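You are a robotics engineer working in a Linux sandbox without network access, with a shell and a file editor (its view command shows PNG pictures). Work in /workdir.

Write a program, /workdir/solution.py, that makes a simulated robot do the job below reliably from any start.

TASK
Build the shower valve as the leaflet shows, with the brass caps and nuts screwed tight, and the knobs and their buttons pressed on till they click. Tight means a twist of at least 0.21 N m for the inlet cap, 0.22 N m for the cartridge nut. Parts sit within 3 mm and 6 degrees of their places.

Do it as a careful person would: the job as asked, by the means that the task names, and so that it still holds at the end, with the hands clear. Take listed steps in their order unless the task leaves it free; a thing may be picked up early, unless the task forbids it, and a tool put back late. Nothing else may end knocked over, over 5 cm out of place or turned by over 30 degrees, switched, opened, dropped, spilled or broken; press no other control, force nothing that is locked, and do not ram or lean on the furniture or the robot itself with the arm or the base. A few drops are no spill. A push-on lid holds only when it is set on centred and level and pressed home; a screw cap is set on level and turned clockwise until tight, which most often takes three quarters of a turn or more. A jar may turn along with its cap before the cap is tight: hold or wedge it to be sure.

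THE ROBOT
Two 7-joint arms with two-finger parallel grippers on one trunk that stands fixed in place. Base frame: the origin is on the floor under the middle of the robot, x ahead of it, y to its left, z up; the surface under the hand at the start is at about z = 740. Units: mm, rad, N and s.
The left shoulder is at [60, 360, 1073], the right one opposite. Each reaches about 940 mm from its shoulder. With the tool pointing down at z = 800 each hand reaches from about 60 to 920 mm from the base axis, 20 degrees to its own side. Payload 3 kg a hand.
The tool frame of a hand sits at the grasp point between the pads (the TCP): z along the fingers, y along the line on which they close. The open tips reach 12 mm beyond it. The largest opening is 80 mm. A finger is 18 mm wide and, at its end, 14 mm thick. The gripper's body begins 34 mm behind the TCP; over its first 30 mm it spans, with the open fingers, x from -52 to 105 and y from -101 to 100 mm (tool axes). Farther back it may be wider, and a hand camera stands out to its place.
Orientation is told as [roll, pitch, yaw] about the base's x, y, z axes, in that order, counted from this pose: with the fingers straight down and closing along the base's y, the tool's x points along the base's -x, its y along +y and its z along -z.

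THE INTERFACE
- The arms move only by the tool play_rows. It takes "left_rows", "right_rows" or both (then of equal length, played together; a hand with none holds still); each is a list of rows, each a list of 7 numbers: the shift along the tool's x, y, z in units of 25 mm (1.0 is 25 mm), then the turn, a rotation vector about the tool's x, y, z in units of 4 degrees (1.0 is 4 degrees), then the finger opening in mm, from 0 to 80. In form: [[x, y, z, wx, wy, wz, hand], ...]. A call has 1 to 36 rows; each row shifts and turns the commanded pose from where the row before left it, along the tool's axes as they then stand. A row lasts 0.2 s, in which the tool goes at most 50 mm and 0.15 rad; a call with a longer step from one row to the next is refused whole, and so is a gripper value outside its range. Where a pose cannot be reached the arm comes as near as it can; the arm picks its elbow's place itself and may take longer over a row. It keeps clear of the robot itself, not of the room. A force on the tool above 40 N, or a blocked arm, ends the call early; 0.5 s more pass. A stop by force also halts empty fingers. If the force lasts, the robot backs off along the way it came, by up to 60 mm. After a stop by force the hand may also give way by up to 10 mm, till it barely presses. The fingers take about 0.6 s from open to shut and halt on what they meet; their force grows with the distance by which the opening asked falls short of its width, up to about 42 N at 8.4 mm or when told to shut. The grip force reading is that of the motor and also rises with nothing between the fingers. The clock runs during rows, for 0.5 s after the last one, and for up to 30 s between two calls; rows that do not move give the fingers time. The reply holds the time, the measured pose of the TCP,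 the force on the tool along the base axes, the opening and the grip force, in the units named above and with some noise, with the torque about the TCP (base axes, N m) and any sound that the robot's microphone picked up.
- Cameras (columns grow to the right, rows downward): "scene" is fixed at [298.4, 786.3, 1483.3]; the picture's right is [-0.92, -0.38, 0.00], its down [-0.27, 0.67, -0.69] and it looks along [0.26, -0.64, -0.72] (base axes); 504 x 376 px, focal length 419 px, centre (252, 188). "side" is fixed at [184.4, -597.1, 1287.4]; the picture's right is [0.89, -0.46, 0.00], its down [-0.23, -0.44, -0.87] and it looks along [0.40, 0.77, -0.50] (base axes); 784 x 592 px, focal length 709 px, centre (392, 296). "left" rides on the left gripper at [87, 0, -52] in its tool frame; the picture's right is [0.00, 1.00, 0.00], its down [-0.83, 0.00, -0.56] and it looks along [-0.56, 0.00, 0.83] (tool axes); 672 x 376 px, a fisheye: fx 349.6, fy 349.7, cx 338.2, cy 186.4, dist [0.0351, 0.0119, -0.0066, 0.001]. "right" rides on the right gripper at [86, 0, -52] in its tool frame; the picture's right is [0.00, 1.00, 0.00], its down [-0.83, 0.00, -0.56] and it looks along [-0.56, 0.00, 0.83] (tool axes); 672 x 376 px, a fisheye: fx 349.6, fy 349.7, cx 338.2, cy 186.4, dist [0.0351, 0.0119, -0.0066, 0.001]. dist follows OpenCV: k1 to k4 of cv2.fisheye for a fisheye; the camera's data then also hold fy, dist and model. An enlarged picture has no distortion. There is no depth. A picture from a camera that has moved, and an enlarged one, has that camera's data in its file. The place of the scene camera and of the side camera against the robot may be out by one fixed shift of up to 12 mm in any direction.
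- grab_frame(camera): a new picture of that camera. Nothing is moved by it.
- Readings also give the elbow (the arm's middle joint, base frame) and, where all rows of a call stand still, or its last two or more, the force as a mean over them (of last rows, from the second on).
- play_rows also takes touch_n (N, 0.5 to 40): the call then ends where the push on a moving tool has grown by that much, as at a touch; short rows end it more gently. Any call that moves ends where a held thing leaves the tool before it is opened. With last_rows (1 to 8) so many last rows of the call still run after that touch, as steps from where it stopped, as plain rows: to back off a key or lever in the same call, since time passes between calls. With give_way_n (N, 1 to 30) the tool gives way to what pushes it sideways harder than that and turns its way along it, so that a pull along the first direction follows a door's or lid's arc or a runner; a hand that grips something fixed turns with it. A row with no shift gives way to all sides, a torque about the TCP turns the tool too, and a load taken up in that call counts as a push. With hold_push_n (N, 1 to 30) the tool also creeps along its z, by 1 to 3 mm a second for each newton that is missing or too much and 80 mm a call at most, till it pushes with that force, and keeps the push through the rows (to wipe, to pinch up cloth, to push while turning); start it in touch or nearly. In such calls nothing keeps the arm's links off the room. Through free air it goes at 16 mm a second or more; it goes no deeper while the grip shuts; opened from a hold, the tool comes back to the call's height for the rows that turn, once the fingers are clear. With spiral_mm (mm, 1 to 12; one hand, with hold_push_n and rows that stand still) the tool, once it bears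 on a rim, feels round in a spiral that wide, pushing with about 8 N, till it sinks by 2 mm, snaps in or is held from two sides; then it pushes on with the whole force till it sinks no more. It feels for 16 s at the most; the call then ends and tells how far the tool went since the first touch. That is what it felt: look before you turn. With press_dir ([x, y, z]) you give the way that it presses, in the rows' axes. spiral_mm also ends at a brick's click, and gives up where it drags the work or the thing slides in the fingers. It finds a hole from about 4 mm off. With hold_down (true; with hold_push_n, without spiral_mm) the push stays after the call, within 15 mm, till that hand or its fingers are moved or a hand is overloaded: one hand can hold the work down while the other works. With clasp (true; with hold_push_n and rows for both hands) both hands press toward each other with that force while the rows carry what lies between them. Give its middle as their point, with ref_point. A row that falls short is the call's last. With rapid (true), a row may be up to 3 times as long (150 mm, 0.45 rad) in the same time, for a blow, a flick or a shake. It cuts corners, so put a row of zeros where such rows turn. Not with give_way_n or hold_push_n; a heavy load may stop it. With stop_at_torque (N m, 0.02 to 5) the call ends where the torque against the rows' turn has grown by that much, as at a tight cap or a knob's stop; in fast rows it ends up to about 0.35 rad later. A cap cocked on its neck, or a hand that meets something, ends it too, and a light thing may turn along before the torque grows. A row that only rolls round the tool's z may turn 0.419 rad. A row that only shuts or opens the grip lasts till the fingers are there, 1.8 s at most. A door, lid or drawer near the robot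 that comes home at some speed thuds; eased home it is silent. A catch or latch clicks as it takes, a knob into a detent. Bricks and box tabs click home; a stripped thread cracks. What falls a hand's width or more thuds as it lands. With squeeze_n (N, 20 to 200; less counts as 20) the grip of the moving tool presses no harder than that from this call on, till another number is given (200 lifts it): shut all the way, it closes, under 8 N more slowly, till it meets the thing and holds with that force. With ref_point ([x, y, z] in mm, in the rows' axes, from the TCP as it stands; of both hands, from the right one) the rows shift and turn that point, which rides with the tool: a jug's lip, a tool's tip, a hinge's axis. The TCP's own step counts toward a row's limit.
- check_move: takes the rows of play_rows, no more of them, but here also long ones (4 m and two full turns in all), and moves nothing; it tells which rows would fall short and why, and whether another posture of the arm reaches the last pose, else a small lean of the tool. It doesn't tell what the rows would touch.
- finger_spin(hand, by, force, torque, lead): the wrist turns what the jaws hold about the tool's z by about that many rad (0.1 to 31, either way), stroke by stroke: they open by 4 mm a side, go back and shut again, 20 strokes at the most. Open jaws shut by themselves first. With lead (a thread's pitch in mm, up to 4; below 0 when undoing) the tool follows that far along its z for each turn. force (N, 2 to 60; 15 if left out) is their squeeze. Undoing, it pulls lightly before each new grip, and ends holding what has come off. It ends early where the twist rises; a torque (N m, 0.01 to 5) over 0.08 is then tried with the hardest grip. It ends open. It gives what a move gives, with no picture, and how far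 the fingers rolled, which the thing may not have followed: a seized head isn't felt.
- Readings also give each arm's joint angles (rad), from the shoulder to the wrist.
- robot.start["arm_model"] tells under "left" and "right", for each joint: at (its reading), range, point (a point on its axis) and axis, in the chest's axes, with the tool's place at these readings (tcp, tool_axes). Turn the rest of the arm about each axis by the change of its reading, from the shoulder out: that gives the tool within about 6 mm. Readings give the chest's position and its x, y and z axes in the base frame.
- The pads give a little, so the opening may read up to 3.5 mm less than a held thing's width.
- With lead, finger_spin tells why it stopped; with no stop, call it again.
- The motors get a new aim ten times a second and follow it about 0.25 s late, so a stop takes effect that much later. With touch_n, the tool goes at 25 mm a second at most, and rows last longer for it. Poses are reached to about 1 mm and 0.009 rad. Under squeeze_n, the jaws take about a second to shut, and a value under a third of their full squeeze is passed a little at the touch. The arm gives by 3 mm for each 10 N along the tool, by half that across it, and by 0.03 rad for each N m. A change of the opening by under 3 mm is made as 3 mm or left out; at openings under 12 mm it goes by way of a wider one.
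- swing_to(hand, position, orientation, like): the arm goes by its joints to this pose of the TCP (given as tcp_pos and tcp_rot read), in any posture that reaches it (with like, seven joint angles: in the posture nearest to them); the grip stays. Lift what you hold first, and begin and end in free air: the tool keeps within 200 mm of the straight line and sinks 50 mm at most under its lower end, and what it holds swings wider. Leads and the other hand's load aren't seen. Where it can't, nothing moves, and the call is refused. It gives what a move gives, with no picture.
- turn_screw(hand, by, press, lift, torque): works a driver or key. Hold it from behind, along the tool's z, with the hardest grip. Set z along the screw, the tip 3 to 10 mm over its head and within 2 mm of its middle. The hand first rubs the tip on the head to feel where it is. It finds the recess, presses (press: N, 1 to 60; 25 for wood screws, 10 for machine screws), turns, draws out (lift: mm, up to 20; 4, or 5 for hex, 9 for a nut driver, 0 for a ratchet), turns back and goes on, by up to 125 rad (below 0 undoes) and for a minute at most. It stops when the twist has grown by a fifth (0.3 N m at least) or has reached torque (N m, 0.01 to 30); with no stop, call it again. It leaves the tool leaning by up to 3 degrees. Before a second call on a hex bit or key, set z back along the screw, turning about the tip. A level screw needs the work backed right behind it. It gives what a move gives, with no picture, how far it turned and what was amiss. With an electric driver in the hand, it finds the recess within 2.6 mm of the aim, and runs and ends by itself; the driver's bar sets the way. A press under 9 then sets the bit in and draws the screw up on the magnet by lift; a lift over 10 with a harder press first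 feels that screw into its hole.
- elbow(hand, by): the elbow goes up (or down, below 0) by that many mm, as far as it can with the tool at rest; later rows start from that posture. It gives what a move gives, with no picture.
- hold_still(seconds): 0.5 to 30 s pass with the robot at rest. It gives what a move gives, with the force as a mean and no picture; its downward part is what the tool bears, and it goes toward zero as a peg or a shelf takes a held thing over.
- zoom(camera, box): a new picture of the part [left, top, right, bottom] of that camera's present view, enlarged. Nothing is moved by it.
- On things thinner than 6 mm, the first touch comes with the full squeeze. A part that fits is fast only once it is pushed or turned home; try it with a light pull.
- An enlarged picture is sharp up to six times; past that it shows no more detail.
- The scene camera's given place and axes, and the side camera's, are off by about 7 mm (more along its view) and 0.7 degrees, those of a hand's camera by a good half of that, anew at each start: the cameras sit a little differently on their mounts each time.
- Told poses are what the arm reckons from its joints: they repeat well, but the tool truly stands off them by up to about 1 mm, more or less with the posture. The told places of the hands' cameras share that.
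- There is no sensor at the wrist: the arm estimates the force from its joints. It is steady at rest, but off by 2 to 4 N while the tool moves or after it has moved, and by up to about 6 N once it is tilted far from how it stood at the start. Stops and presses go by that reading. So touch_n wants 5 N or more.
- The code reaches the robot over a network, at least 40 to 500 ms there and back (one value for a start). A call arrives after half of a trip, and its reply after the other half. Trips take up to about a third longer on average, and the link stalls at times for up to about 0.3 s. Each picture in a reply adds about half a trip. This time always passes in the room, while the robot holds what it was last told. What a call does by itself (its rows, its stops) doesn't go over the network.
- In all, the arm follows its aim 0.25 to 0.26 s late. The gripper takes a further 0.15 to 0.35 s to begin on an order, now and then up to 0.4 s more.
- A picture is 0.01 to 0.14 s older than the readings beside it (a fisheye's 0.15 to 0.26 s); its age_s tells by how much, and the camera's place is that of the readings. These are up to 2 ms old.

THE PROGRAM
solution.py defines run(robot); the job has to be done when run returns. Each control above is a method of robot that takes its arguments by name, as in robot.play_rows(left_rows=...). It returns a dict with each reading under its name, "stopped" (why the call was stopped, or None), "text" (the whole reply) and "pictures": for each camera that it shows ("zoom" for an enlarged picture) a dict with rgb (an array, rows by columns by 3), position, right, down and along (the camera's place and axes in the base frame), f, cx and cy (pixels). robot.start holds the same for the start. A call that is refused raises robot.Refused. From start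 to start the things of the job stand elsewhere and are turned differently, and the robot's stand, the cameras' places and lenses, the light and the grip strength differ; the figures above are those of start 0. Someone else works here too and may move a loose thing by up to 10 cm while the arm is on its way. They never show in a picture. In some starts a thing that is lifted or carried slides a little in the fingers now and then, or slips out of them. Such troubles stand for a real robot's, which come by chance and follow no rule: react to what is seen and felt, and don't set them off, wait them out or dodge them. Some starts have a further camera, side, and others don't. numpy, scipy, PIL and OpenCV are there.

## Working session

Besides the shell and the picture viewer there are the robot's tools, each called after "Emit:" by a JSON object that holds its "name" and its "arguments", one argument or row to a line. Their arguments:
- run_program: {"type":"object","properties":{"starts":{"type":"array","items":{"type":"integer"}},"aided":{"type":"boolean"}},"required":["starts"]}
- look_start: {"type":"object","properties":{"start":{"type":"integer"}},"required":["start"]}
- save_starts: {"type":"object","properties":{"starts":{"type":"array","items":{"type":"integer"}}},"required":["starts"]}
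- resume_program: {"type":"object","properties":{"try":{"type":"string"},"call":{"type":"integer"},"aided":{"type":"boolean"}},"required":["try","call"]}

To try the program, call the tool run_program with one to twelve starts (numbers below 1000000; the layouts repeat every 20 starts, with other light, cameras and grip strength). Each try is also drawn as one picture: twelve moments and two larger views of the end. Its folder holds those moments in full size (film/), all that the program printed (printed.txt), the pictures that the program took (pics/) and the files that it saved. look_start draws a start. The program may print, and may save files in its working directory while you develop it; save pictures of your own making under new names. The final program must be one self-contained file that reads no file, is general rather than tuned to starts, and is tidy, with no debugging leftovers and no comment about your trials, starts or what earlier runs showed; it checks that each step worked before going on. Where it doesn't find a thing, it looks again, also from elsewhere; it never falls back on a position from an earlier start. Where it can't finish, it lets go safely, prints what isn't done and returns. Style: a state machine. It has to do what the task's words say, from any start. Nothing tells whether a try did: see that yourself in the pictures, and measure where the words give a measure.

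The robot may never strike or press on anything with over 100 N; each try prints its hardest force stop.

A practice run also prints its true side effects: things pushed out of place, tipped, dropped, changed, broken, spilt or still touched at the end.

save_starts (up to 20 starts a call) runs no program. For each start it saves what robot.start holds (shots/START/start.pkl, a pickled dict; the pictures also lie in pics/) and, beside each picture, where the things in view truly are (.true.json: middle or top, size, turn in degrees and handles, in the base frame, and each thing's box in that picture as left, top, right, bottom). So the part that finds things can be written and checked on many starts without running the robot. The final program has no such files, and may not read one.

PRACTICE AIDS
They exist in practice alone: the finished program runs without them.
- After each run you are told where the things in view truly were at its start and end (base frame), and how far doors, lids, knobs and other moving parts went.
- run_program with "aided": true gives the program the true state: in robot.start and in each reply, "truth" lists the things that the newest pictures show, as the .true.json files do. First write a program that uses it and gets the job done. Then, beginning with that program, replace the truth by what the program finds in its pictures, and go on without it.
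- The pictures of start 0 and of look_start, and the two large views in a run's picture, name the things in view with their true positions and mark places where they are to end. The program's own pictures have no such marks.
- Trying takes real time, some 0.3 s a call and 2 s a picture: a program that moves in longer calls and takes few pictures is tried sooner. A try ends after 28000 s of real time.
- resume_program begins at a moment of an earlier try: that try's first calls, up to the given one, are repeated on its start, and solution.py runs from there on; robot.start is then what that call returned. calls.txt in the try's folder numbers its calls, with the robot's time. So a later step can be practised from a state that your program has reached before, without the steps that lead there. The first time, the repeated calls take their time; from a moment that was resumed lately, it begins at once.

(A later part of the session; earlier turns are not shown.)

```bash
cd /workdir && cat src/a_model.py src/d_bench.py
```

```text
"""Builds the shower valve of the leaflet with two arms, their hand cameras and their sense of touch.

Lengths are in mm and angles in rad. Heights of parts count from their own foot, seats from the table.
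"""
from dataclasses import dataclass, replace
from enum import Enum, auto
from functools import lru_cache

import cv2
import numpy as np
from scipy.optimize import least_squares
from scipy.spatial.transform import Rotation

TABLE = 740.0


# ---------------------------------------------------------------- the parts and the leaflet

class Fixing(Enum):
    LAID = auto()
    PRESSED = auto()
    CLICKED = auto()
    SCREWED = auto()


@dataclass(frozen=True)
class Kind:
    """A sort of part: how it looks and how it is taken and fitted."""
    name: str
    radius: float
    height: float
    circles: tuple      # (radius, height) of the edges that show from above
    underside: tuple    # those that show from below, if it can stand upside down and then looks different
    rims: tuple         # those that show from the side, from the foot up
    patches: tuple      # (inner radius, outer radius, height, colour) of the top faces, the body's colour first
    grip_width: float   # width between the pads
    grip_at: float      # height of the finger tips
    fixing: Fixing
    entered: float      # with its foot below this it has not landed on a rim
    seat: float         # height of its foot once it is fitted
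    straddle: float = 0.0   # opening with which the finger tips reach its top past the stem

    @property
    def middle(self):
        """The height of its middle; a cartridge's thin stem does not count."""
        return min(self.height / 2, 22.0)

    @property
    def bulk(self):
        """How far it reaches from its middle, whichever way it lies."""
        return np.hypot(self.radius, self.middle)


CHECK_VALVE = Kind(
    "check valve", 8, 21, circles=((8.05, 20), (7.0, 21), (4.97, 21)), underside=((8.1, 3.2), (7.1, 0)),
    rims=((7, 0), (8.1, 3.2), (8, 5.3), (8, 20)), patches=((6, 7.5, 21, "grey"), (0, 3.5, 21, "green")),
    grip_width=15.8, grip_at=11, fixing=Fixing.LAID, entered=48, seat=40)
STRAINER = Kind(
    "gauze strainer", 11.2, 15, circles=((10.85, 13.5), (9.32, 15)), underside=((11.2, 0), (8.3, 1)),
    rims=((11, 0), (10.9, 3.1), (10.8, 13.5)), patches=((0, 9.5, 15, "grey"),),
    grip_width=22, grip_at=3, fixing=Fixing.LAID, entered=55, seat=52)
CAP = Kind(
    "inlet cap", 15.4, 27, circles=((14.56, 27),), underside=((15.4, 0), (13.4, 0), (12.4, 1.2)),
    rims=((15.2, 0), (15.2, 24), (14.56, 27)), patches=((0, 13.5, 27, "brass"),),
    grip_width=30.6, grip_at=10, fixing=Fixing.SCREWED, entered=51, seat=43)
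THERMOSTAT = Kind(
    "thermostat cartridge", 13.4, 64, circles=((13.54, 26.8), (9.03, 37), (3.4, 64)), underside=(),
    rims=((10.6, 0.5), (11.1, 23.9), (13.2, 24), (13.2, 26.4), (9, 26.8), (9, 38), (4.4, 38.5), (4.4, 64)),
    patches=((9, 12, 27, "red"), (0, 3, 64, "grey")),
    grip_width=18, grip_at=28.7, fixing=Fixing.PRESSED, entered=54.5, seat=32)
FLOW_CARTRIDGE = replace(THERMOSTAT, name="flow cartridge", patches=((9, 12, 27, "blue"), (0, 3, 64, "grey")))
NUT = Kind(
    "cartridge nut", 19, 17, circles=((18.26, 17), (9.57, 17)), underside=((18.8, 0), (16.4, 0), (15.4, 1.2)),
    rims=((18.9, 0), (19, 13.3), (18.7, 17)), patches=((11, 17, 17, "brass"),),
    grip_width=37.6, grip_at=8, fixing=Fixing.SCREWED, entered=54, seat=46, straddle=22)
SLEEVE = Kind(
    "chrome sleeve", 25, 40, circles=((22.0, 38.6), (20.6, 40), (5.25, 40)), underside=((25, 0.5), (21, 0), (19.6, 1.6)),
    rims=((25, 0), (25, 32), (22, 32.1), (22, 38.6)), patches=((7, 19, 40, "grey"),),
    grip_width=49.2, grip_at=19, fixing=Fixing.LAID, entered=44, seat=40, straddle=16)
PLATE = Kind(
    "trim plate", 29, 5, circles=(), underside=(), rims=(), patches=(),
    grip_width=58, grip_at=-6, fixing=Fixing.LAID, entered=74, seat=70)
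STOP_RING = Kind(
    "stop ring", 13, 9.5, circles=((12.45, 9.5), (6.18, 9.5), (4.9, 8.3)), underside=(),
    rims=((12.9, 0), (12.9, 9.5)), patches=((6.5, 11, 9.5, "brass"),),
    grip_width=25.5, grip_at=2, fixing=Fixing.LAID, entered=85, seat=80, straddle=14)
BLACK_KNOB = Kind(
    "black knob", 21, 26, circles=((19.5, 26), (9.36, 26), (8.35, 25)), underside=((20.7, 0), (15, 0), (13.8, 1.3)),
    rims=((20.9, 0), (20.9, 24.6), (19.7, 26)), patches=((11, 18, 26, "black"),),
    grip_width=41.5, grip_at=10, fixing=Fixing.CLICKED, entered=88, seat=81)
CHROME_KNOB = replace(BLACK_KNOB, name="chrome knob", patches=((11, 18, 26, "grey"),))
RED_BUTTON = Kind(
    "red knob button", 12, 15, circles=((12.05, 13.2), (10.42, 15)), underside=((12.1, 6.5), (8, 1), (7, 0)),
    rims=((8, 0.5), (8, 6.4), (12, 6.5), (12, 14)), patches=((0, 10, 15, "red"),),
    grip_width=23.7, grip_at=7.5, fixing=Fixing.CLICKED, entered=104, seat=100.5)
BLUE_BUTTON = replace(RED_BUTTON, name="blue knob button", patches=((0, 10, 15, "blue"),))

PORTS = {"HOT": 98.0, "TEMP": 36.0, "MIDDLE": 0.0, "FLOW": -36.0, "COLD": -98.0}   # along the valve

LEAFLET = (
    (CHECK_VALVE, "HOT"), (CHECK_VALVE, "COLD"), (STRAINER, "HOT"), (STRAINER, "COLD"),
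    (CAP, "HOT"), (CAP, "COLD"), (THERMOSTAT, "TEMP"), (FLOW_CARTRIDGE, "FLOW"),
    (NUT, "TEMP"), (NUT, "FLOW"), (SLEEVE, "TEMP"), (SLEEVE, "FLOW"), (PLATE, "MIDDLE"),
    (STOP_RING, "TEMP"), (BLACK_KNOB, "TEMP"), (CHROME_KNOB, "FLOW"),
    (RED_BUTTON, "TEMP"), (BLUE_BUTTON, "FLOW"),
)

BODY_HALF, BODY_TOP = (26.2, 116.1), 40.0
LABEL_OFFSET, LABEL_TOP = -37.05, 14.6
LABEL_HALF = {"HOT": (6.2, 17.15), "TEMP": (7.2, 22.2), "FLOW": (7.2, 22.2), "COLD": (6.2, 17.15)}
INLET_CIRCLES, SOCKET_CIRCLES = ((8.5, 50.8), (9.7, 52), (11.3, 52)), ((11.45, 54.8), (12.65, 56), (14.25, 56))
PLATE_HALF, PLATE_HOLE, PLATE_REST = (29.0, 124.0), ((22.9, 4.2), (23.8, 5)), 12.0


def turn_z(angle):
    c, s = np.cos(angle), np.sin(angle)
    return np.array([[c, -s, 0], [s, c, 0], [0, 0, 1.0]])


def on_table(places, height=0.0):
    """The points at a height over one or more places."""
    places = np.asarray(places, float)[..., :2]
    return np.concatenate([places, np.full_like(places[..., :1], TABLE + height)], axis=-1)


def outline(circles, count=48):
    """Points on level circles round the z axis, and the tangents there."""
    a = (np.arange(count) + 0.5) * 2 * np.pi / count
    points = [np.column_stack([r * np.cos(a), r * np.sin(a), np.full(count, z)]) for r, z in circles]
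    tangent = np.column_stack([-np.sin(a), np.cos(a), np.zeros(count)])
    return np.vstack(points), np.tile(tangent, (len(circles), 1))


def rectangle(half, height):
    """Points on a level rectangle round the z axis, and the tangents there."""
    xs, ys = (np.linspace(1.5 - h, h - 1.5, int(2 * np.sqrt(2 * h))) for h in half)
    points = [(x, side * half[1], height) for side in (1, -1) for x in xs]
    points += [(side * half[0], y, height) for side in (1, -1) for y in ys]
    return np.array(points), np.repeat(np.eye(3)[:2], [2 * len(xs), 2 * len(ys)], axis=0)


def placed(shape, origin, yaw=0.0):
    return shape[0] @ turn_z(yaw).T + origin, shape[1] @ turn_z(yaw).T


def joined(shapes):
    return tuple(np.vstack(part) for part in zip(*shapes))


def valve_outline(open_ports):
    """The edges of the body, of the labels and of the ports that still lie open, in the valve's own axes."""
    labels = [placed(rectangle(half, LABEL_TOP), [LABEL_OFFSET, PORTS[name], 0]) for name, half in LABEL_HALF.items()]
    ports = [placed(outline(INLET_CIRCLES if name in ("HOT", "COLD") else SOCKET_CIRCLES, 24), [0, PORTS[name], 0])
             for name in open_ports]
    return joined([rectangle(BODY_HALF, BODY_TOP)] + labels + ports)


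UPRIGHT, LYING, INVERTED = 0.0, np.pi / 2, np.pi


@dataclass(eq=False)
class Thing:
    """A part in the room. Its foot is the point under its middle; lying, its top points the way of its yaw."""
    kind: Kind
    foot: np.ndarray
    yaw: float = 0.0
    tilt: float = UPRIGHT

    @property
    def axes(self):
        return Rotation.from_euler("yz", [self.tilt, self.yaw]).as_matrix()

    @property
    def middle(self):
        return self.foot + [0, 0, self.kind.radius if self.tilt == LYING else self.kind.middle]

    def place(self, shape):
        """An outline in the part's own axes, brought into the room."""
        return (shape[0] - [0, 0, self.kind.middle]) @ self.axes.T + self.middle, shape[1] @ self.axes.T

    def edges(self, eye):
        """The outline that shows from a point above it, in its own axes."""
        if self.tilt != LYING:
            return part_outline(self.kind) if self.tilt == UPRIGHT else outline(self.kind.underside)
        x, y, _ = self.axes.T @ (eye - self.middle)
        points, tangents = outline(self.kind.rims, 32)
        facing = points @ [x, y, 0] > 0
        radii, heights = np.transpose(self.kind.rims)
        flanks = [(side * y * np.interp(z, heights, radii), -side * x * np.interp(z, heights, radii), z)
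                  for z in np.linspace(heights[0] + 0.5, heights[-1] - 0.5, 16) for side in np.array([1, -1]) / np.hypot(x, y)]
        return joined([(points[facing], tangents[facing]), (flanks, [(0, 0, 1)] * len(flanks))])

    def hull(self):
        """Points all round it."""
        heights = 0, self.kind.height
        return self.place(joined([rectangle(PLATE_HALF, z) for z in heights]) if self.kind is PLATE
                          else outline([(self.kind.radius, z) for z in heights], 12))[0]


def part_outline(kind):
    """The edges of a part that show from above, in its own axes."""
    if kind is not PLATE:
        return outline(kind.circles)
    holes = [placed(outline(PLATE_HOLE, 24), [0, PORTS[name], 0]) for name in ("TEMP", "FLOW")]
    return joined(holes + [rectangle(PLATE_HALF, kind.height)])

# ---------------------------------------------------------------- what stands on the table

def box_points(xs, ys, zs):
    """Points on the faces of a box."""
    lines = [np.linspace(a, b, int(abs(b - a) / 7) + 2) for a, b in (xs, ys, zs)]
    points = np.stack(np.meshgrid(*lines, indexing="ij"), axis=-1)
    inside = np.zeros(points.shape[:3], bool)
    inside[1:-1, 1:-1, 1:-1] = True
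    return points[~inside]


HAND_BODY = np.vstack([box_points((-32, 32), (-102, 102), (-34, -50)), box_points((-52, 0), (-22, 22), (-44, -44)),
                       box_points((0, 94), (-22, 22), (-47, -47)), box_points((105, 105), (-22, 22), (-58, -58)),
                       box_points((-32, 32), (-102, 102), (-100, -100)), box_points((-55, 110), (-25, 25), (-90, -90)),
                       outline([(55, -115), (55, -160), (55, -205)], 16)[0]])


def finger_points(opening):
    half = opening / 2
    finger = np.vstack([box_points((-10, 10), (half, half + 15), (TIP, -8)),
                        box_points((-10, 10), (half + 4, half + 21), (-14, -20)),
                        box_points((-10, 10), (half + 4, half + 27), (-26, -34))])
    return np.vstack([finger, finger * [1, -1, 1]])


class Bench:
    """The valve, the leaflet's board and the loose parts, as far as they are known."""

    def __init__(self):
        self.valve, self.valve_yaw = None, 0.0
        self.board = None       # a point of its foot, the level direction to its back, and half its width
        self.table = None       # points of the bare mat, and how far it stays bare round each
        self.rest = None        # where the plate lay on its blocks
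        self.loose = []
        self.fitted = []        # (kind, port)

    def port(self, name, height=0.0):
        return self.valve + turn_z(self.valve_yaw) @ [0, PORTS[name], height]

    def stack_top(self, name):
        """The height of what stands on a port; the plate goes over all of them."""
        return max([56.0] + [kind.seat + kind.height for kind, port in self.fitted if name in (port, "MIDDLE")])

    def solids(self, without=None):
        """Upright cylinders (middle, radius, top) and boxes (middle, yaw, half sizes, top)."""
        posts = [(self.port(name), 15, 56) for name in LABEL_HALF]
        boxes = [(self.valve, self.valve_yaw, (45, 137), 15), (self.valve, self.valve_yaw, BODY_HALF, BODY_TOP),
                 (self.valve, self.valve_yaw, (12, 137), 38)]
        things = [thing for thing in self.loose if thing is not without]
        things += [Thing(kind, self.port(port, kind.seat), self.valve_yaw) for kind, port in self.fitted]
        for thing in things:
            kind, base = thing.kind, thing.foot[2] - TABLE
            if kind is PLATE:
                boxes.append((thing.foot, thing.yaw, PLATE_HALF, base + kind.height))
            elif thing.tilt == LYING:
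                middle = thing.foot + (kind.height / 2 - kind.middle) * thing.axes[:, 2]
                boxes.append((middle, thing.yaw, (kind.height / 2, kind.radius), base + 2 * kind.radius))
            elif kind in (THERMOSTAT, FLOW_CARTRIDGE):
                posts += [(thing.foot, kind.radius, base + 38), (thing.foot, 5, base + kind.height)]
            else:
                posts.append((thing.foot, kind.radius, base + kind.height))
        if self.rest and not (without and without.kind is PLATE):
            boxes.append((self.rest.foot, self.rest.yaw, (38, 98), PLATE_REST))
        return posts, boxes

    def gaps(self, points, without=None):
        """How far each point is from the nearest thing other than the table."""
        posts, boxes = self.solids(without)
        height, gaps = points[:, 2] - TABLE, np.full(len(points), 200.0)
        for middle, radius, top in posts:
            gaps = np.minimum(gaps, np.maximum(np.hypot(*(points - middle)[:, :2].T) - radius, height - top))
        for middle, yaw, half, top in boxes:
            beyond = np.abs((points - middle) @ turn_z(yaw))[:, :2] - half
            gaps = np.minimum(gaps, np.maximum(beyond.max(axis=1), height - top))
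        if self.board:
            foot, back, half = self.board
            before = 0.88 * (foot - points[:, :2]) @ back + 0.45 * height
            beside = np.abs((points[:, :2] - foot) @ [-back[1], back[0]]) - half
            gaps = np.minimum(gaps, np.maximum(np.maximum(before, beside), height - 270))
        return gaps

    def clearance(self, pose, opening, without=None):
        """The least gap between the hand and anything but the part that it is to take."""
        body = pose.position + HAND_BODY @ pose.axes.T
        fingers = pose.position + finger_points(opening) @ pose.axes.T
        if body[:, 2].min() < TABLE + 2.5:
            return 0.0
        return min(self.gaps(body, without).min(), self.gaps(fingers, without).min() + 2)

    def skim(self, poses, opening, load, lowest):
        """The poses of a way, each raised till the hand and its load (points in tool axes) pass over all things."""
        heights = []
        for pose in poses:
            pose = pose.at_height(TABLE + lowest + max((load @ -pose.axes[2]).max(), 15))
            while pose.position[2] < TRAVEL and min(self.clearance(pose, opening),
                                                    self.gaps(pose.position + load @ pose.axes.T).min()) < 9:
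                pose = pose.raised(3)
            heights.append(pose.position[2])
        apart = np.abs(np.subtract.outer(np.arange(len(poses)), np.arange(len(poses))))
        heights = np.max(np.array(heights) - 20 * np.maximum(apart - 1, 0), axis=1)
        return [pose.at_height(height) for pose, height in zip(poses, heights)]

    def survey_valve(self, views, grid):
        """Finds the valve; returns whether it was found."""
        body = find_bar(mosaic(views, "brass", grid, BODY_TOP), grid, BODY_HALF)
        if body is None:
            return False
        self.valve, red = on_table(body[0]), mosaic(views, "red", grid, LABEL_TOP)

        def hot_label(yaw):
            label = self.valve + turn_z(yaw) @ [LABEL_OFFSET, PORTS["HOT"], 0]
            row, column = np.rint((label[:2] - grid.low) / grid.step).astype(int)
            return red[row - 4:row + 5, column - 8:column + 9].sum()

        self.valve_yaw = max((body[1], body[1] + np.pi), key=hot_label)
        return True

    def survey_table(self, views, grid):
        """Finds where the mat lies bare, and the board behind the valve."""
        mat = mosaic(views, "mat", grid, 0)
        room = cv2.distanceTransform(np.pad(mat > 0.3, 1).astype(np.uint8), cv2.DIST_L2, 5)[1:-1:14, 1:-1:14] * grid.step
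        self.table = grid.place(np.argwhere(room > 0) * 14), room[room > 0]
        covered = (mat < 0.2) & np.any(
            [np.isfinite(view.flatten(view.likeness("mat"), grid, 0)) for view in views], axis=0)
        covered[:int((self.valve[0] + 100 - grid.low[0]) / grid.step)] = False
        covered = cv2.morphologyEx(covered.astype(np.uint8), cv2.MORPH_OPEN, np.ones((1, 80), np.uint8))
        _, labels, stats, _ = cv2.connectedComponentsWithStats(covered)
        wide = [i for i, stat in enumerate(stats) if i and stat[cv2.CC_STAT_WIDTH] * grid.step > 300]
        if wide:
            board = labels == max(wide, key=lambda i: stats[i, cv2.CC_STAT_AREA])
            columns = np.flatnonzero(board.any(axis=0))
            edge = grid.place(np.column_stack([board.argmax(axis=0)[columns], columns])).astype(np.float32)
            inner = edge[len(edge) // 6:-len(edge) // 6]
            dx, dy, x, y = cv2.fitLine(inner, cv2.DIST_L1, 0, 0.01, 0.01).ravel()
            self.board = (np.array([x, y], float), np.array([dy, -dx], float) * np.sign(dy), np.ptp(edge[:, 1]) / 2 + 20)

    def free_spots(self, near, room):
        """Places with that much bare mat round them, the nearest first."""
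        spots = on_table(self.table[0][self.table[1] > room])
        spots = spots[self.gaps(spots) > room]
        return spots[np.argsort(np.linalg.norm(spots - near, axis=1))]

    def bypasses(self, start, end, room):
        """Places to go by between two others; first those whose way is short and leads over bare mat, not over things."""
        start, end = on_table(start), on_table(end)
        places = np.vstack([start, self.free_spots((start + end) / 2, room)[:150]])
        burden = 0.0
        for place in (start, end):
            over = self.gaps(np.linspace(place, places, 25).reshape(-1, 3)).reshape(25, -1) < room
            burden += np.linalg.norm(places - place, axis=1) * (1 + 5 * over.mean(axis=0))
        return places[np.argsort(burden)]

    def forget(self, views):
        """Strikes off the small parts whose places are in full view, so that they are looked for afresh."""
        def in_view(thing):
            rim = outline([(thing.kind.radius + 10, thing.kind.height)], 8)[0] + thing.foot
            return sum(view.shows(view.project(rim)).all() for view in views) >= 2

        self.loose = [thing for thing in self.loose if thing.kind is PLATE or not in_view(thing)]

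    def candidates(self, views, grid, kinds):
        """(support, kind, foot) of all that several views agree on as upright parts of these kinds."""
        found = []
        for kind in dict.fromkeys(kinds):
            seen = sorted(((score, place, i) for i, view in enumerate(views)
                           for score, place in sightings(view, kind, grid)), key=lambda s: -s[0])
            while seen:
                near = [s for s in seen if np.linalg.norm(s[1] - seen[0][1]) < 11]
                seen = [s for s in seen if np.linalg.norm(s[1] - near[0][1]) >= 11]
                foot = on_table(np.median([s[1] for s in near], axis=0))
                rim = outline([(kind.radius + 4, kind.height)], 8)[0] + foot
                showing = sum(view.shows(view.project(rim)).all() for view in views)
                scores = {i: score / (1 + np.sum((place - foot[:2]) ** 2) / 16) for score, place, i in reversed(near)}
                found.append((sum(scores.values()) / (max(showing, len(scores)) + 0.5), kind, foot))
        return found

    def lumps(self, views, grid, kinds):
        """(support, kind, foot) of the patches on the mat that have the colour and size of these kinds."""
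        found = []
        for kind in dict.fromkeys(kinds):
            colour, mat = (mosaic(views, name, grid, kind.radius) for name in (kind.patches[0][3], "mat"))
            fit = (ring_mean(colour, 0, 0.9 * kind.radius, grid.step)
                   * ring_mean(mat, 1.4 * kind.radius + 4, 1.4 * kind.radius + 12, grid.step) ** 3)
            found += [(fit[tuple(cell)], kind, on_table(grid.place(cell))) for cell in peaks(fit, 0.1)]
        return found

    def intruder(self, before, after, kind):
        """The middle and the extent of a part that has come to lie on or against the valve between two views."""
        grid = Grid(self.valve[:2] - (100, 190), self.valve[:2] + (100, 190), 0.5)
        changed = changes(before, after, grid, BODY_TOP)
        share, cells = ring_mean(changed.astype(np.float32), 0, kind.radius, grid.step), grid.place(np.argwhere(changed))
        for cell in sorted(peaks(share, 0.2), key=lambda cell: -share[tuple(cell)]):
            place = grid.place(cell)
            ray = np.linspace(after.position, 1.2 * on_table(place, BODY_TOP) - 0.2 * after.position, 400)
            free = np.minimum(self.gaps(ray), ray[:, 2] - TABLE) > 0.8 * min(kind.radius, kind.middle)
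            middle = ray[free.argmin()]
            if all(np.hypot(*(thing.foot - middle)[:2]) > thing.kind.radius + 5 for thing in self.loose):
                return middle, (cells - place)[np.linalg.norm(cells - place, axis=1) < kind.bulk + 3]
        return None

    def survey_parts(self, views, grid, wanted, ruled_out=()):
        """Adds to the loose parts those of the wanted kinds that the views show, the upright ones first."""
        small = [kind for kind in wanted if kind is not PLATE]
        bar = PLATE in wanted and find_bar(mosaic(views, "grey", grid, PLATE_REST + PLATE.height), grid, PLATE_HALF)
        if bar:
            self.loose.append(Thing(PLATE, on_table(bar[0], PLATE_REST), bar[1]))
            self.rest = self.rest or self.loose[-1]
        for find, enough in ((self.candidates, 0.3), (self.lumps, 0.38)):
            for support, kind, foot in sorted(find(views, grid, small) if small else [], key=lambda found: -found[0]):
                if (support > enough and kind in small and self.gaps(foot[None])[0] > min(kind.radius - 8, 4)
                        and not any(other.kind is kind and np.linalg.norm(other.foot - foot) < 8 for other in ruled_out)):
                    self.loose.append(Thing(kind, foot))
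                    small.remove(kind)
```

```bash
cd /workdir && cat src/b_vision.py
```

```text
# ---------------------------------------------------------------- pictures

CAMERA_AT = np.array([86.5, 0.0, -52.0])    # the hand camera in tool axes
CAMERA_AXES = Rotation.from_euler("zy", [np.pi / 2, -0.5974]).as_matrix()

# Log of red/green and of blue/green against the mat's own, and the spread that is allowed.
HUES = {"mat": (0, 0, 0.13), "grey": (0.30, 0.10, 0.17), "black": (0.26, 0.13, 0.25), "brass": (0.48, -0.92, 0.42),
        "red": (1.35, 0.0, 0.5), "blue": (-0.35, 0.8, 0.42), "green": (-0.42, -0.42, 0.3)}


class View:
    """A pinhole picture and the place from where it was taken."""

    def __init__(self, picture, tcp, mount, mat):
        self.log = np.log(picture["rgb"].astype(np.float32) + 6)
        self.lens = np.array([[picture["f"], 0, picture["cx"] - 0.5], [0, picture["f"], picture["cy"] - 0.5], [0, 0, 1]])
        u, _, vt = np.linalg.svd(np.column_stack([picture["right"], picture["down"], picture["along"]]))
        self.tcp, self.tool_axes, self.mat = tcp, u @ vt @ CAMERA_AXES.T, mat
        self.remount(mount)

    def remount(self, mount):
        """Places the camera by the shift and the turn that it has on its mount."""
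        self.position = self.tcp + self.tool_axes @ (CAMERA_AT + mount[:3])
        self.axes = self.tool_axes @ Rotation.from_rotvec(mount[3:]).as_matrix() @ CAMERA_AXES

    def project(self, points):
        h = (points - self.position) @ (self.axes @ self.lens.T)
        return h[..., :2] / np.maximum(h[..., 2:], 1.0)

    def shows(self, pixels, margin=0):
        return np.all((pixels > margin) & (pixels < np.array(self.log.shape[1::-1]) - 1 - margin), axis=-1)

    def scale(self, point):
        """Pixels for each mm near a point."""
        return self.lens[0, 0] / ((point - self.position) @ self.axes[:, 2])

    @lru_cache(maxsize=6)
    def blurred(self, sigma):
        return cv2.GaussianBlur(self.log, (0, 0), sigma)

    @lru_cache(maxsize=10)
    def likeness(self, colour):
        """How much each pixel is like a colour, from 0 to 1."""
        red, green, blue = cv2.split(self.blurred(1.0) - self.mat)
        to_red, to_blue, spread = HUES[colour]
        away = ((red - green - to_red) ** 2 + (blue - green - to_blue) ** 2) / spread ** 2
        like = 1 / (1 + away ** 3)
        if colour in ("grey", "black"):
            light = np.clip((green + 0.7) / 0.35, 0, 1)
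            like = like * (light if colour == "grey" else 1 - light)
        return like.astype(np.float32)

    def amount(self, colour, pixels):
        """The mean likeness of some pixels to a colour."""
        return cv2.remap(self.likeness(colour), pixels.astype(np.float32)[None], None, cv2.INTER_LINEAR,
                         borderMode=cv2.BORDER_REPLICATE).mean()

    def flatten(self, image, grid, height):
        """An image of this view laid on the level plane at that height; NaN where it shows nothing."""
        corner = on_table(grid.low, height) - self.position
        plane = np.column_stack([[0, grid.step, 0], [grid.step, 0, 0], corner])
        return cv2.warpPerspective(image, self.lens @ self.axes.T @ plane, grid.shape[::-1],
                                   flags=cv2.INTER_LINEAR | cv2.WARP_INVERSE_MAP, borderValue=(np.nan,) * 3)

    def contrast(self, sigma, pixels, normals):
        """The strength of edges at pixels, across a normal that is given for each row of them."""
        image = self.blurred(max(1.0, round(sigma * 2) / 2))
        at, half = pixels.astype(np.float32), normals[:, None].astype(np.float32)
        ahead, behind = (cv2.remap(image, at + s * half, None, cv2.INTER_LINEAR, borderMode=cv2.BORDER_REPLICATE)
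                         for s in (1, -1))
        return np.linalg.norm(ahead - behind, axis=2) * max(1.0, sigma)

    def edge_frame(self, points, tangents):
        pixels = self.project(points)
        along = self.project(points + 0.01 * tangents) - pixels
        return pixels, along[:, ::-1] * [1, -1] / np.maximum(np.linalg.norm(along, axis=1, keepdims=True), 1e-9)

    def nearest_edges(self, shape, reach):
        """For each point of an outline the clearest edge near it: pixels, normals, which were found, and the scale."""
        pixels, normals = self.edge_frame(*shape)
        scale = self.scale(shape[0].mean(axis=0))
        span = max(2.0, reach * scale)
        offsets = np.arange(-span - 0.5, span + 0.6, 0.5)
        strength = self.contrast(1.0, pixels[:, None] + offsets[:, None] * normals[:, None], normals)
        before, at, after = strength[:, :-2], strength[:, 1:-1], strength[:, 2:]
        worth = ((at > before) & (at >= after) & (at > 0.05)) * np.sqrt(at) * np.exp(-(offsets[1:-1] / span) ** 2)
        best = np.arange(len(pixels)), worth.argmax(axis=1)
        bend = np.minimum((before - 2 * at + after)[best], -1e-6)
        offset = offsets[1:-1][best[1]] + 0.25 * (before - after)[best] / bend
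        return pixels + offset[:, None] * normals, normals, (worth[best] > 0) & self.shows(pixels, span + 2), scale


class Grid:
    """A rectangle of the table cut into cells; rows run along x, columns along y."""

    def __init__(self, low, high, step):
        self.low, self.step = np.array(low, float), step
        self.shape = tuple(int(n) for n in (np.array(high) - self.low) / step)

    def place(self, cells):
        return self.low + np.asarray(cells) * self.step


def shift_scores(view, points, tangents, shifts, blur):
    """How well an outline lies on the edges of a view, for each of the shifts."""
    found = view.contrast(blur * view.scale(points.mean(axis=0)), view.project(points[:, None] + shifts),
                          view.edge_frame(points, tangents)[1])
    return np.mean(found / (found + 0.15), axis=0)


def best_shift(view, points, tangents, shifts, blur):
    scores = shift_scores(view, points, tangents, shifts, blur)
    return shifts[scores.argmax()], scores.max()


def level_shifts(reach, step):
    a = np.arange(-reach, reach + step / 2, step)
    x, y = np.meshgrid(a, a)
    return np.column_stack([x.ravel(), y.ravel(), np.zeros(x.size)])


def locate(view, shape, reach, fineness=0.1):
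    """The level shift, of up to reach, that brings an outline onto a view's edges."""
    points, tangents = shape
    total, step = np.zeros(3), min(0.7, reach / 5)
    while True:
        total = total + best_shift(view, points + total, tangents, level_shifts(reach, step), max(0.12, 0.8 * step))[0]
        if step < fineness:
            return total
        reach, step = 1.5 * step, step / 3.5


def fit_edges(state, arrange, reaches, restrain=lambda state: []):
    """Adjusts a state till the (view, outline) pairs that arrange makes of it lie on the edges of these views.

    Each round looks for edges within the next of the reaches. Returns the state and the share of points on an edge.
    """
    def misfits(trial):
        across = [np.sum((view.project(shape[0]) - pixels) * normals, axis=1)[found] / scale
                  for (view, shape), (pixels, normals, found, scale) in zip(arrange(trial), edges)]
        return np.concatenate(across + [restrain(trial)])

    for reach in reaches:
        edges = [view.nearest_edges(shape, reach) for view, shape in arrange(state)]
        count = sum(found.sum() for _, _, found, _ in edges)
        if count < 3 * len(state):
            return state, 0.0
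        fit = least_squares(misfits, state, loss="cauchy", f_scale=reach / 5, x_scale="jac", max_nfev=20)
        state = fit.x
    shown = sum(view.shows(view.project(shape[0])).sum() for view, shape in arrange(state))
    return state, np.sum(np.abs(fit.fun[:count]) < 0.3) / shown


def match(view, shape, reach):
    """Like locate, on the level, with the share of the outline that then lies on edges."""
    shift, share = fit_edges(locate(view, shape, reach)[:2], lambda xy: [(view, placed(shape, [*xy, 0]))], (0.6, 0.4))
    return np.array([*shift, 0]), share


def rough_fit(view, guess, reach):
    """(fit, thing) for the shift of a guess that agrees best with the edges and the colours of a view."""
    shifts = level_shifts(reach, 0.9)
    scores = shift_scores(view, *guess.place(guess.edges(view.position)), shifts, 0.7)
    square = scores.reshape(round(np.sqrt(len(scores))), -1)
    best = sorted(peaks(square, -1) @ [len(square), 1], key=lambda i: -scores[i])[:3]
    things = [replace(guess, foot=guess.foot + shifts[i]) for i in best]
    return max(((scores[i] * looks_right(view, thing), thing) for i, thing in zip(best, things)), key=lambda fit: fit[0])


def fine_fit(view, guess):
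    """(share of its outline that lies on edges, thing) for the exact place and turn of a good guess."""
    def moved(state):
        return replace(guess, foot=guess.foot + [*state[:2], 0], yaw=guess.yaw + state[2])

    shape = guess.edges(view.position)
    reaches = (2.0, 1.0, 0.5) if guess.tilt == LYING or guess.kind is PLATE else (0.6, 0.4)
    state, share = fit_edges(locate(view, guess.place(shape), 2), lambda s: [(view, moved(s).place(shape))],
                             reaches, lambda s: 2 * s[2:])
    return share * looks_right(view, moved(state)), moved(state)


def looks_right(view, thing):
    """From 0 to 1: whether a thing is in view, has its colours and has mat round it."""
    kind = thing.kind
    if kind is PLATE:
        return 1.0
    hull = view.project(thing.hull())
    middle, corners = hull.mean(axis=0), hull[cv2.convexHull(hull.astype(np.float32), returnPoints=False)[:, 0]]
    tests = [view.shows(hull).mean() / 0.7, view.amount("mat", middle + 1.15 * (corners - middle)) / 0.6]
    if thing.tilt == UPRIGHT:
        rings = [(outer, height, colour, 0.45) for _, outer, height, colour in kind.patches]
    else:
        rings = [(0.7 * kind.radius, kind.middle, kind.patches[0][3], 0.2)]
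    tests += [view.amount(colour, view.project(thing.place(outline([(radius, height)]))[0])) / enough
              for radius, height, colour, enough in rings]
    return min(1.0, *tests)


def recognise(view, expected):
    """How a part really stands or lies near the place where it is expected; None if no such part is there."""
    kind = expected.kind
    if kind is PLATE:
        standing = [replace(expected, foot=on_table(expected.foot, height)) for height in (PLATE_REST, 0)]
    else:
        standing = [replace(expected, tilt=tilt) for tilt in ((UPRIGHT, INVERTED) if kind.underside else (UPRIGHT,))]
    lying = [replace(expected, tilt=LYING, yaw=expected.yaw + turn) for turn in np.arange(-24, 24) * np.pi / 24 if kind.rims]
    for reach, enough in ((8, 0.7), (27, 0.5)):
        rough = sorted((rough_fit(view, guess, reach) for guess in lying), key=lambda fit: -fit[0])[:8]
        rough += [rough_fit(view, guess, span) for guess in standing for span in (reach / 3, reach)]
        share, thing = max((fine_fit(view, guess) for _, guess in rough),
                           key=lambda fit: fit[0] + 0.04 * np.cos(fit[1].yaw - expected.yaw))
        if share > enough:
            return thing
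    return None


def mat_colour(views):
    """The colour that most of the table has."""
    return np.median(np.vstack([view.log[::8, ::8].reshape(-1, 3) for view in views]), axis=0)


def ring_mean(image, inner, outer, step):
    n = int(np.ceil(outer / step))
    distance = np.hypot(*np.mgrid[-n:n + 1, -n:n + 1]) * step
    kernel = ((distance >= inner) & (distance <= outer)).astype(np.float32)
    return cv2.filter2D(np.nan_to_num(image), -1, kernel / kernel.sum())


def peaks(image, least):
    return np.argwhere((image > least) & (image >= cv2.dilate(image, np.ones((9, 9), np.uint8))))


def sightings(view, kind, grid):
    """(score, place) of everything in a view that looks like an upright part of this kind."""
    flats = [view.flatten(view.likeness(colour), grid, height) for _, _, height, colour in kind.patches]
    inner, outer, height, _ = kind.patches[0]
    match = np.min([ring_mean(flat, p[0], p[1], grid.step) for flat, p in zip(flats, kind.patches)], axis=0)
    match -= ring_mean(flats[0], kind.radius + 2, kind.radius + 6, grid.step)
    points, tangents = outline(kind.circles, 24)
    found = []
    for cell in peaks(match, 0.2):
        foot = on_table(grid.place(cell))
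        if view.shows(view.project(points + foot)).all():
            shift, fit = best_shift(view, points + foot, tangents, level_shifts(4, 0.8), 0.7)
            found.append((fit * np.sqrt(match[tuple(cell)]), (foot + shift)[:2]))
    return found


def mosaic(views, colour, grid, height):
    """The mean likeness to a colour over all views, on a level plane."""
    flats = np.array([view.flatten(view.likeness(colour), grid, height) for view in views])
    return np.nansum(flats, axis=0) / np.maximum(np.isfinite(flats).sum(axis=0), 1)


def changes(before, after, grid, height):
    """The cells of a level plane where a view shows something, other than mat, that an earlier one did not."""
    old, new = (view.flatten(view.blurred(1.0), grid, height) for view in (before, after))
    near = np.ones((5, 5), np.uint8)
    change = np.linalg.norm(new - np.clip(new, cv2.erode(old, near), cv2.dilate(old, near)), axis=2)
    return np.isfinite(old[..., 0]) & (change > 0.1) & (after.flatten(after.likeness("mat"), grid, height) < 0.5)


def find_bar(image, grid, half):
    """Middle and turn of the blob that is most like a bar with these half sizes along x and y."""
    mask = cv2.morphologyEx((image > 0.5).astype(np.uint8), cv2.MORPH_OPEN, np.ones((3, 3), np.uint8))
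    best, misfit = None, 25.0
    for contour in cv2.findContours(mask, cv2.RETR_EXTERNAL, cv2.CHAIN_APPROX_SIMPLE)[0]:
        corners = grid.place(cv2.boxPoints(cv2.minAreaRect(contour))[:, ::-1])
        short, long = sorted((corners[1] - corners[0], corners[2] - corners[1]), key=np.linalg.norm)
        error = abs(np.linalg.norm(short) / 2 - half[0]) + abs(np.linalg.norm(long) / 2 - half[1]) / 2
        if error < misfit:
            long = long * np.sign(long[1])
            best, misfit = (corners.mean(axis=0), np.arctan2(-long[0], long[1])), error
    return best


def valve_edges(view, valve, yaw, open_ports):
    """Which points of the valve's outline a view shows; the body hides the labels from behind."""
    shape = valve_outline(open_ports)
    points = placed(shape, valve, yaw)[0]
    rays = (view.position - points) @ turn_z(yaw)
    past_body = shape[0][:, 0] + rays[:, 0] / rays[:, 2] * (BODY_TOP - LABEL_TOP) < -BODY_HALF[0] - 1
    shown = view.shows(view.project(points), 5) & (past_body | (shape[0][:, 2] > LABEL_TOP))
    return shape[0][shown], shape[1][shown]


def calibrate(views, valve, yaw):
    """Fits a camera's mount and the pose of the bare valve to views taken with that camera.

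    Returns the mount, the valve's place and yaw, and the share of the valve's outline that lies on edges.
    """
    def arrange(trial):
        for view in views:
            view.remount(trial[:6])
        return [(view, placed(shape, on_table(trial[6:8]), trial[8])) for view, shape in shapes]

    def restrain(trial):
        return np.r_[trial[:3] / 10, trial[3:6] * 60]

    def misfits(trial):
        errors = [(view.project(shape[0][::20]) - pixels).ravel() / view.scale(shape[0][0])
                  for (view, shape), pixels in zip(arrange(trial), matches)]
        return np.concatenate(errors + [restrain(trial)])

    state = np.r_[np.zeros(6), valve[:2], yaw]
    for reach in (16, 5):
        shapes = [(view, valve_edges(view, on_table(state[6:8]), state[8], LABEL_HALF)) for view in views]
        shapes = [(view, shape) for view, shape in shapes if len(shape[0]) > 120]
        matches = [view.project(shape[0][::20] + locate(view, shape, reach, 0.3)) for view, shape in arrange(state)]
        state = least_squares(misfits, state, loss="soft_l1", f_scale=0.5, x_scale="jac").x
    state, share = fit_edges(state, arrange, (2.0, 1.2, 0.7, 0.5), restrain)
    return state[:6], on_table(state[6:8]), state[8], share
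```

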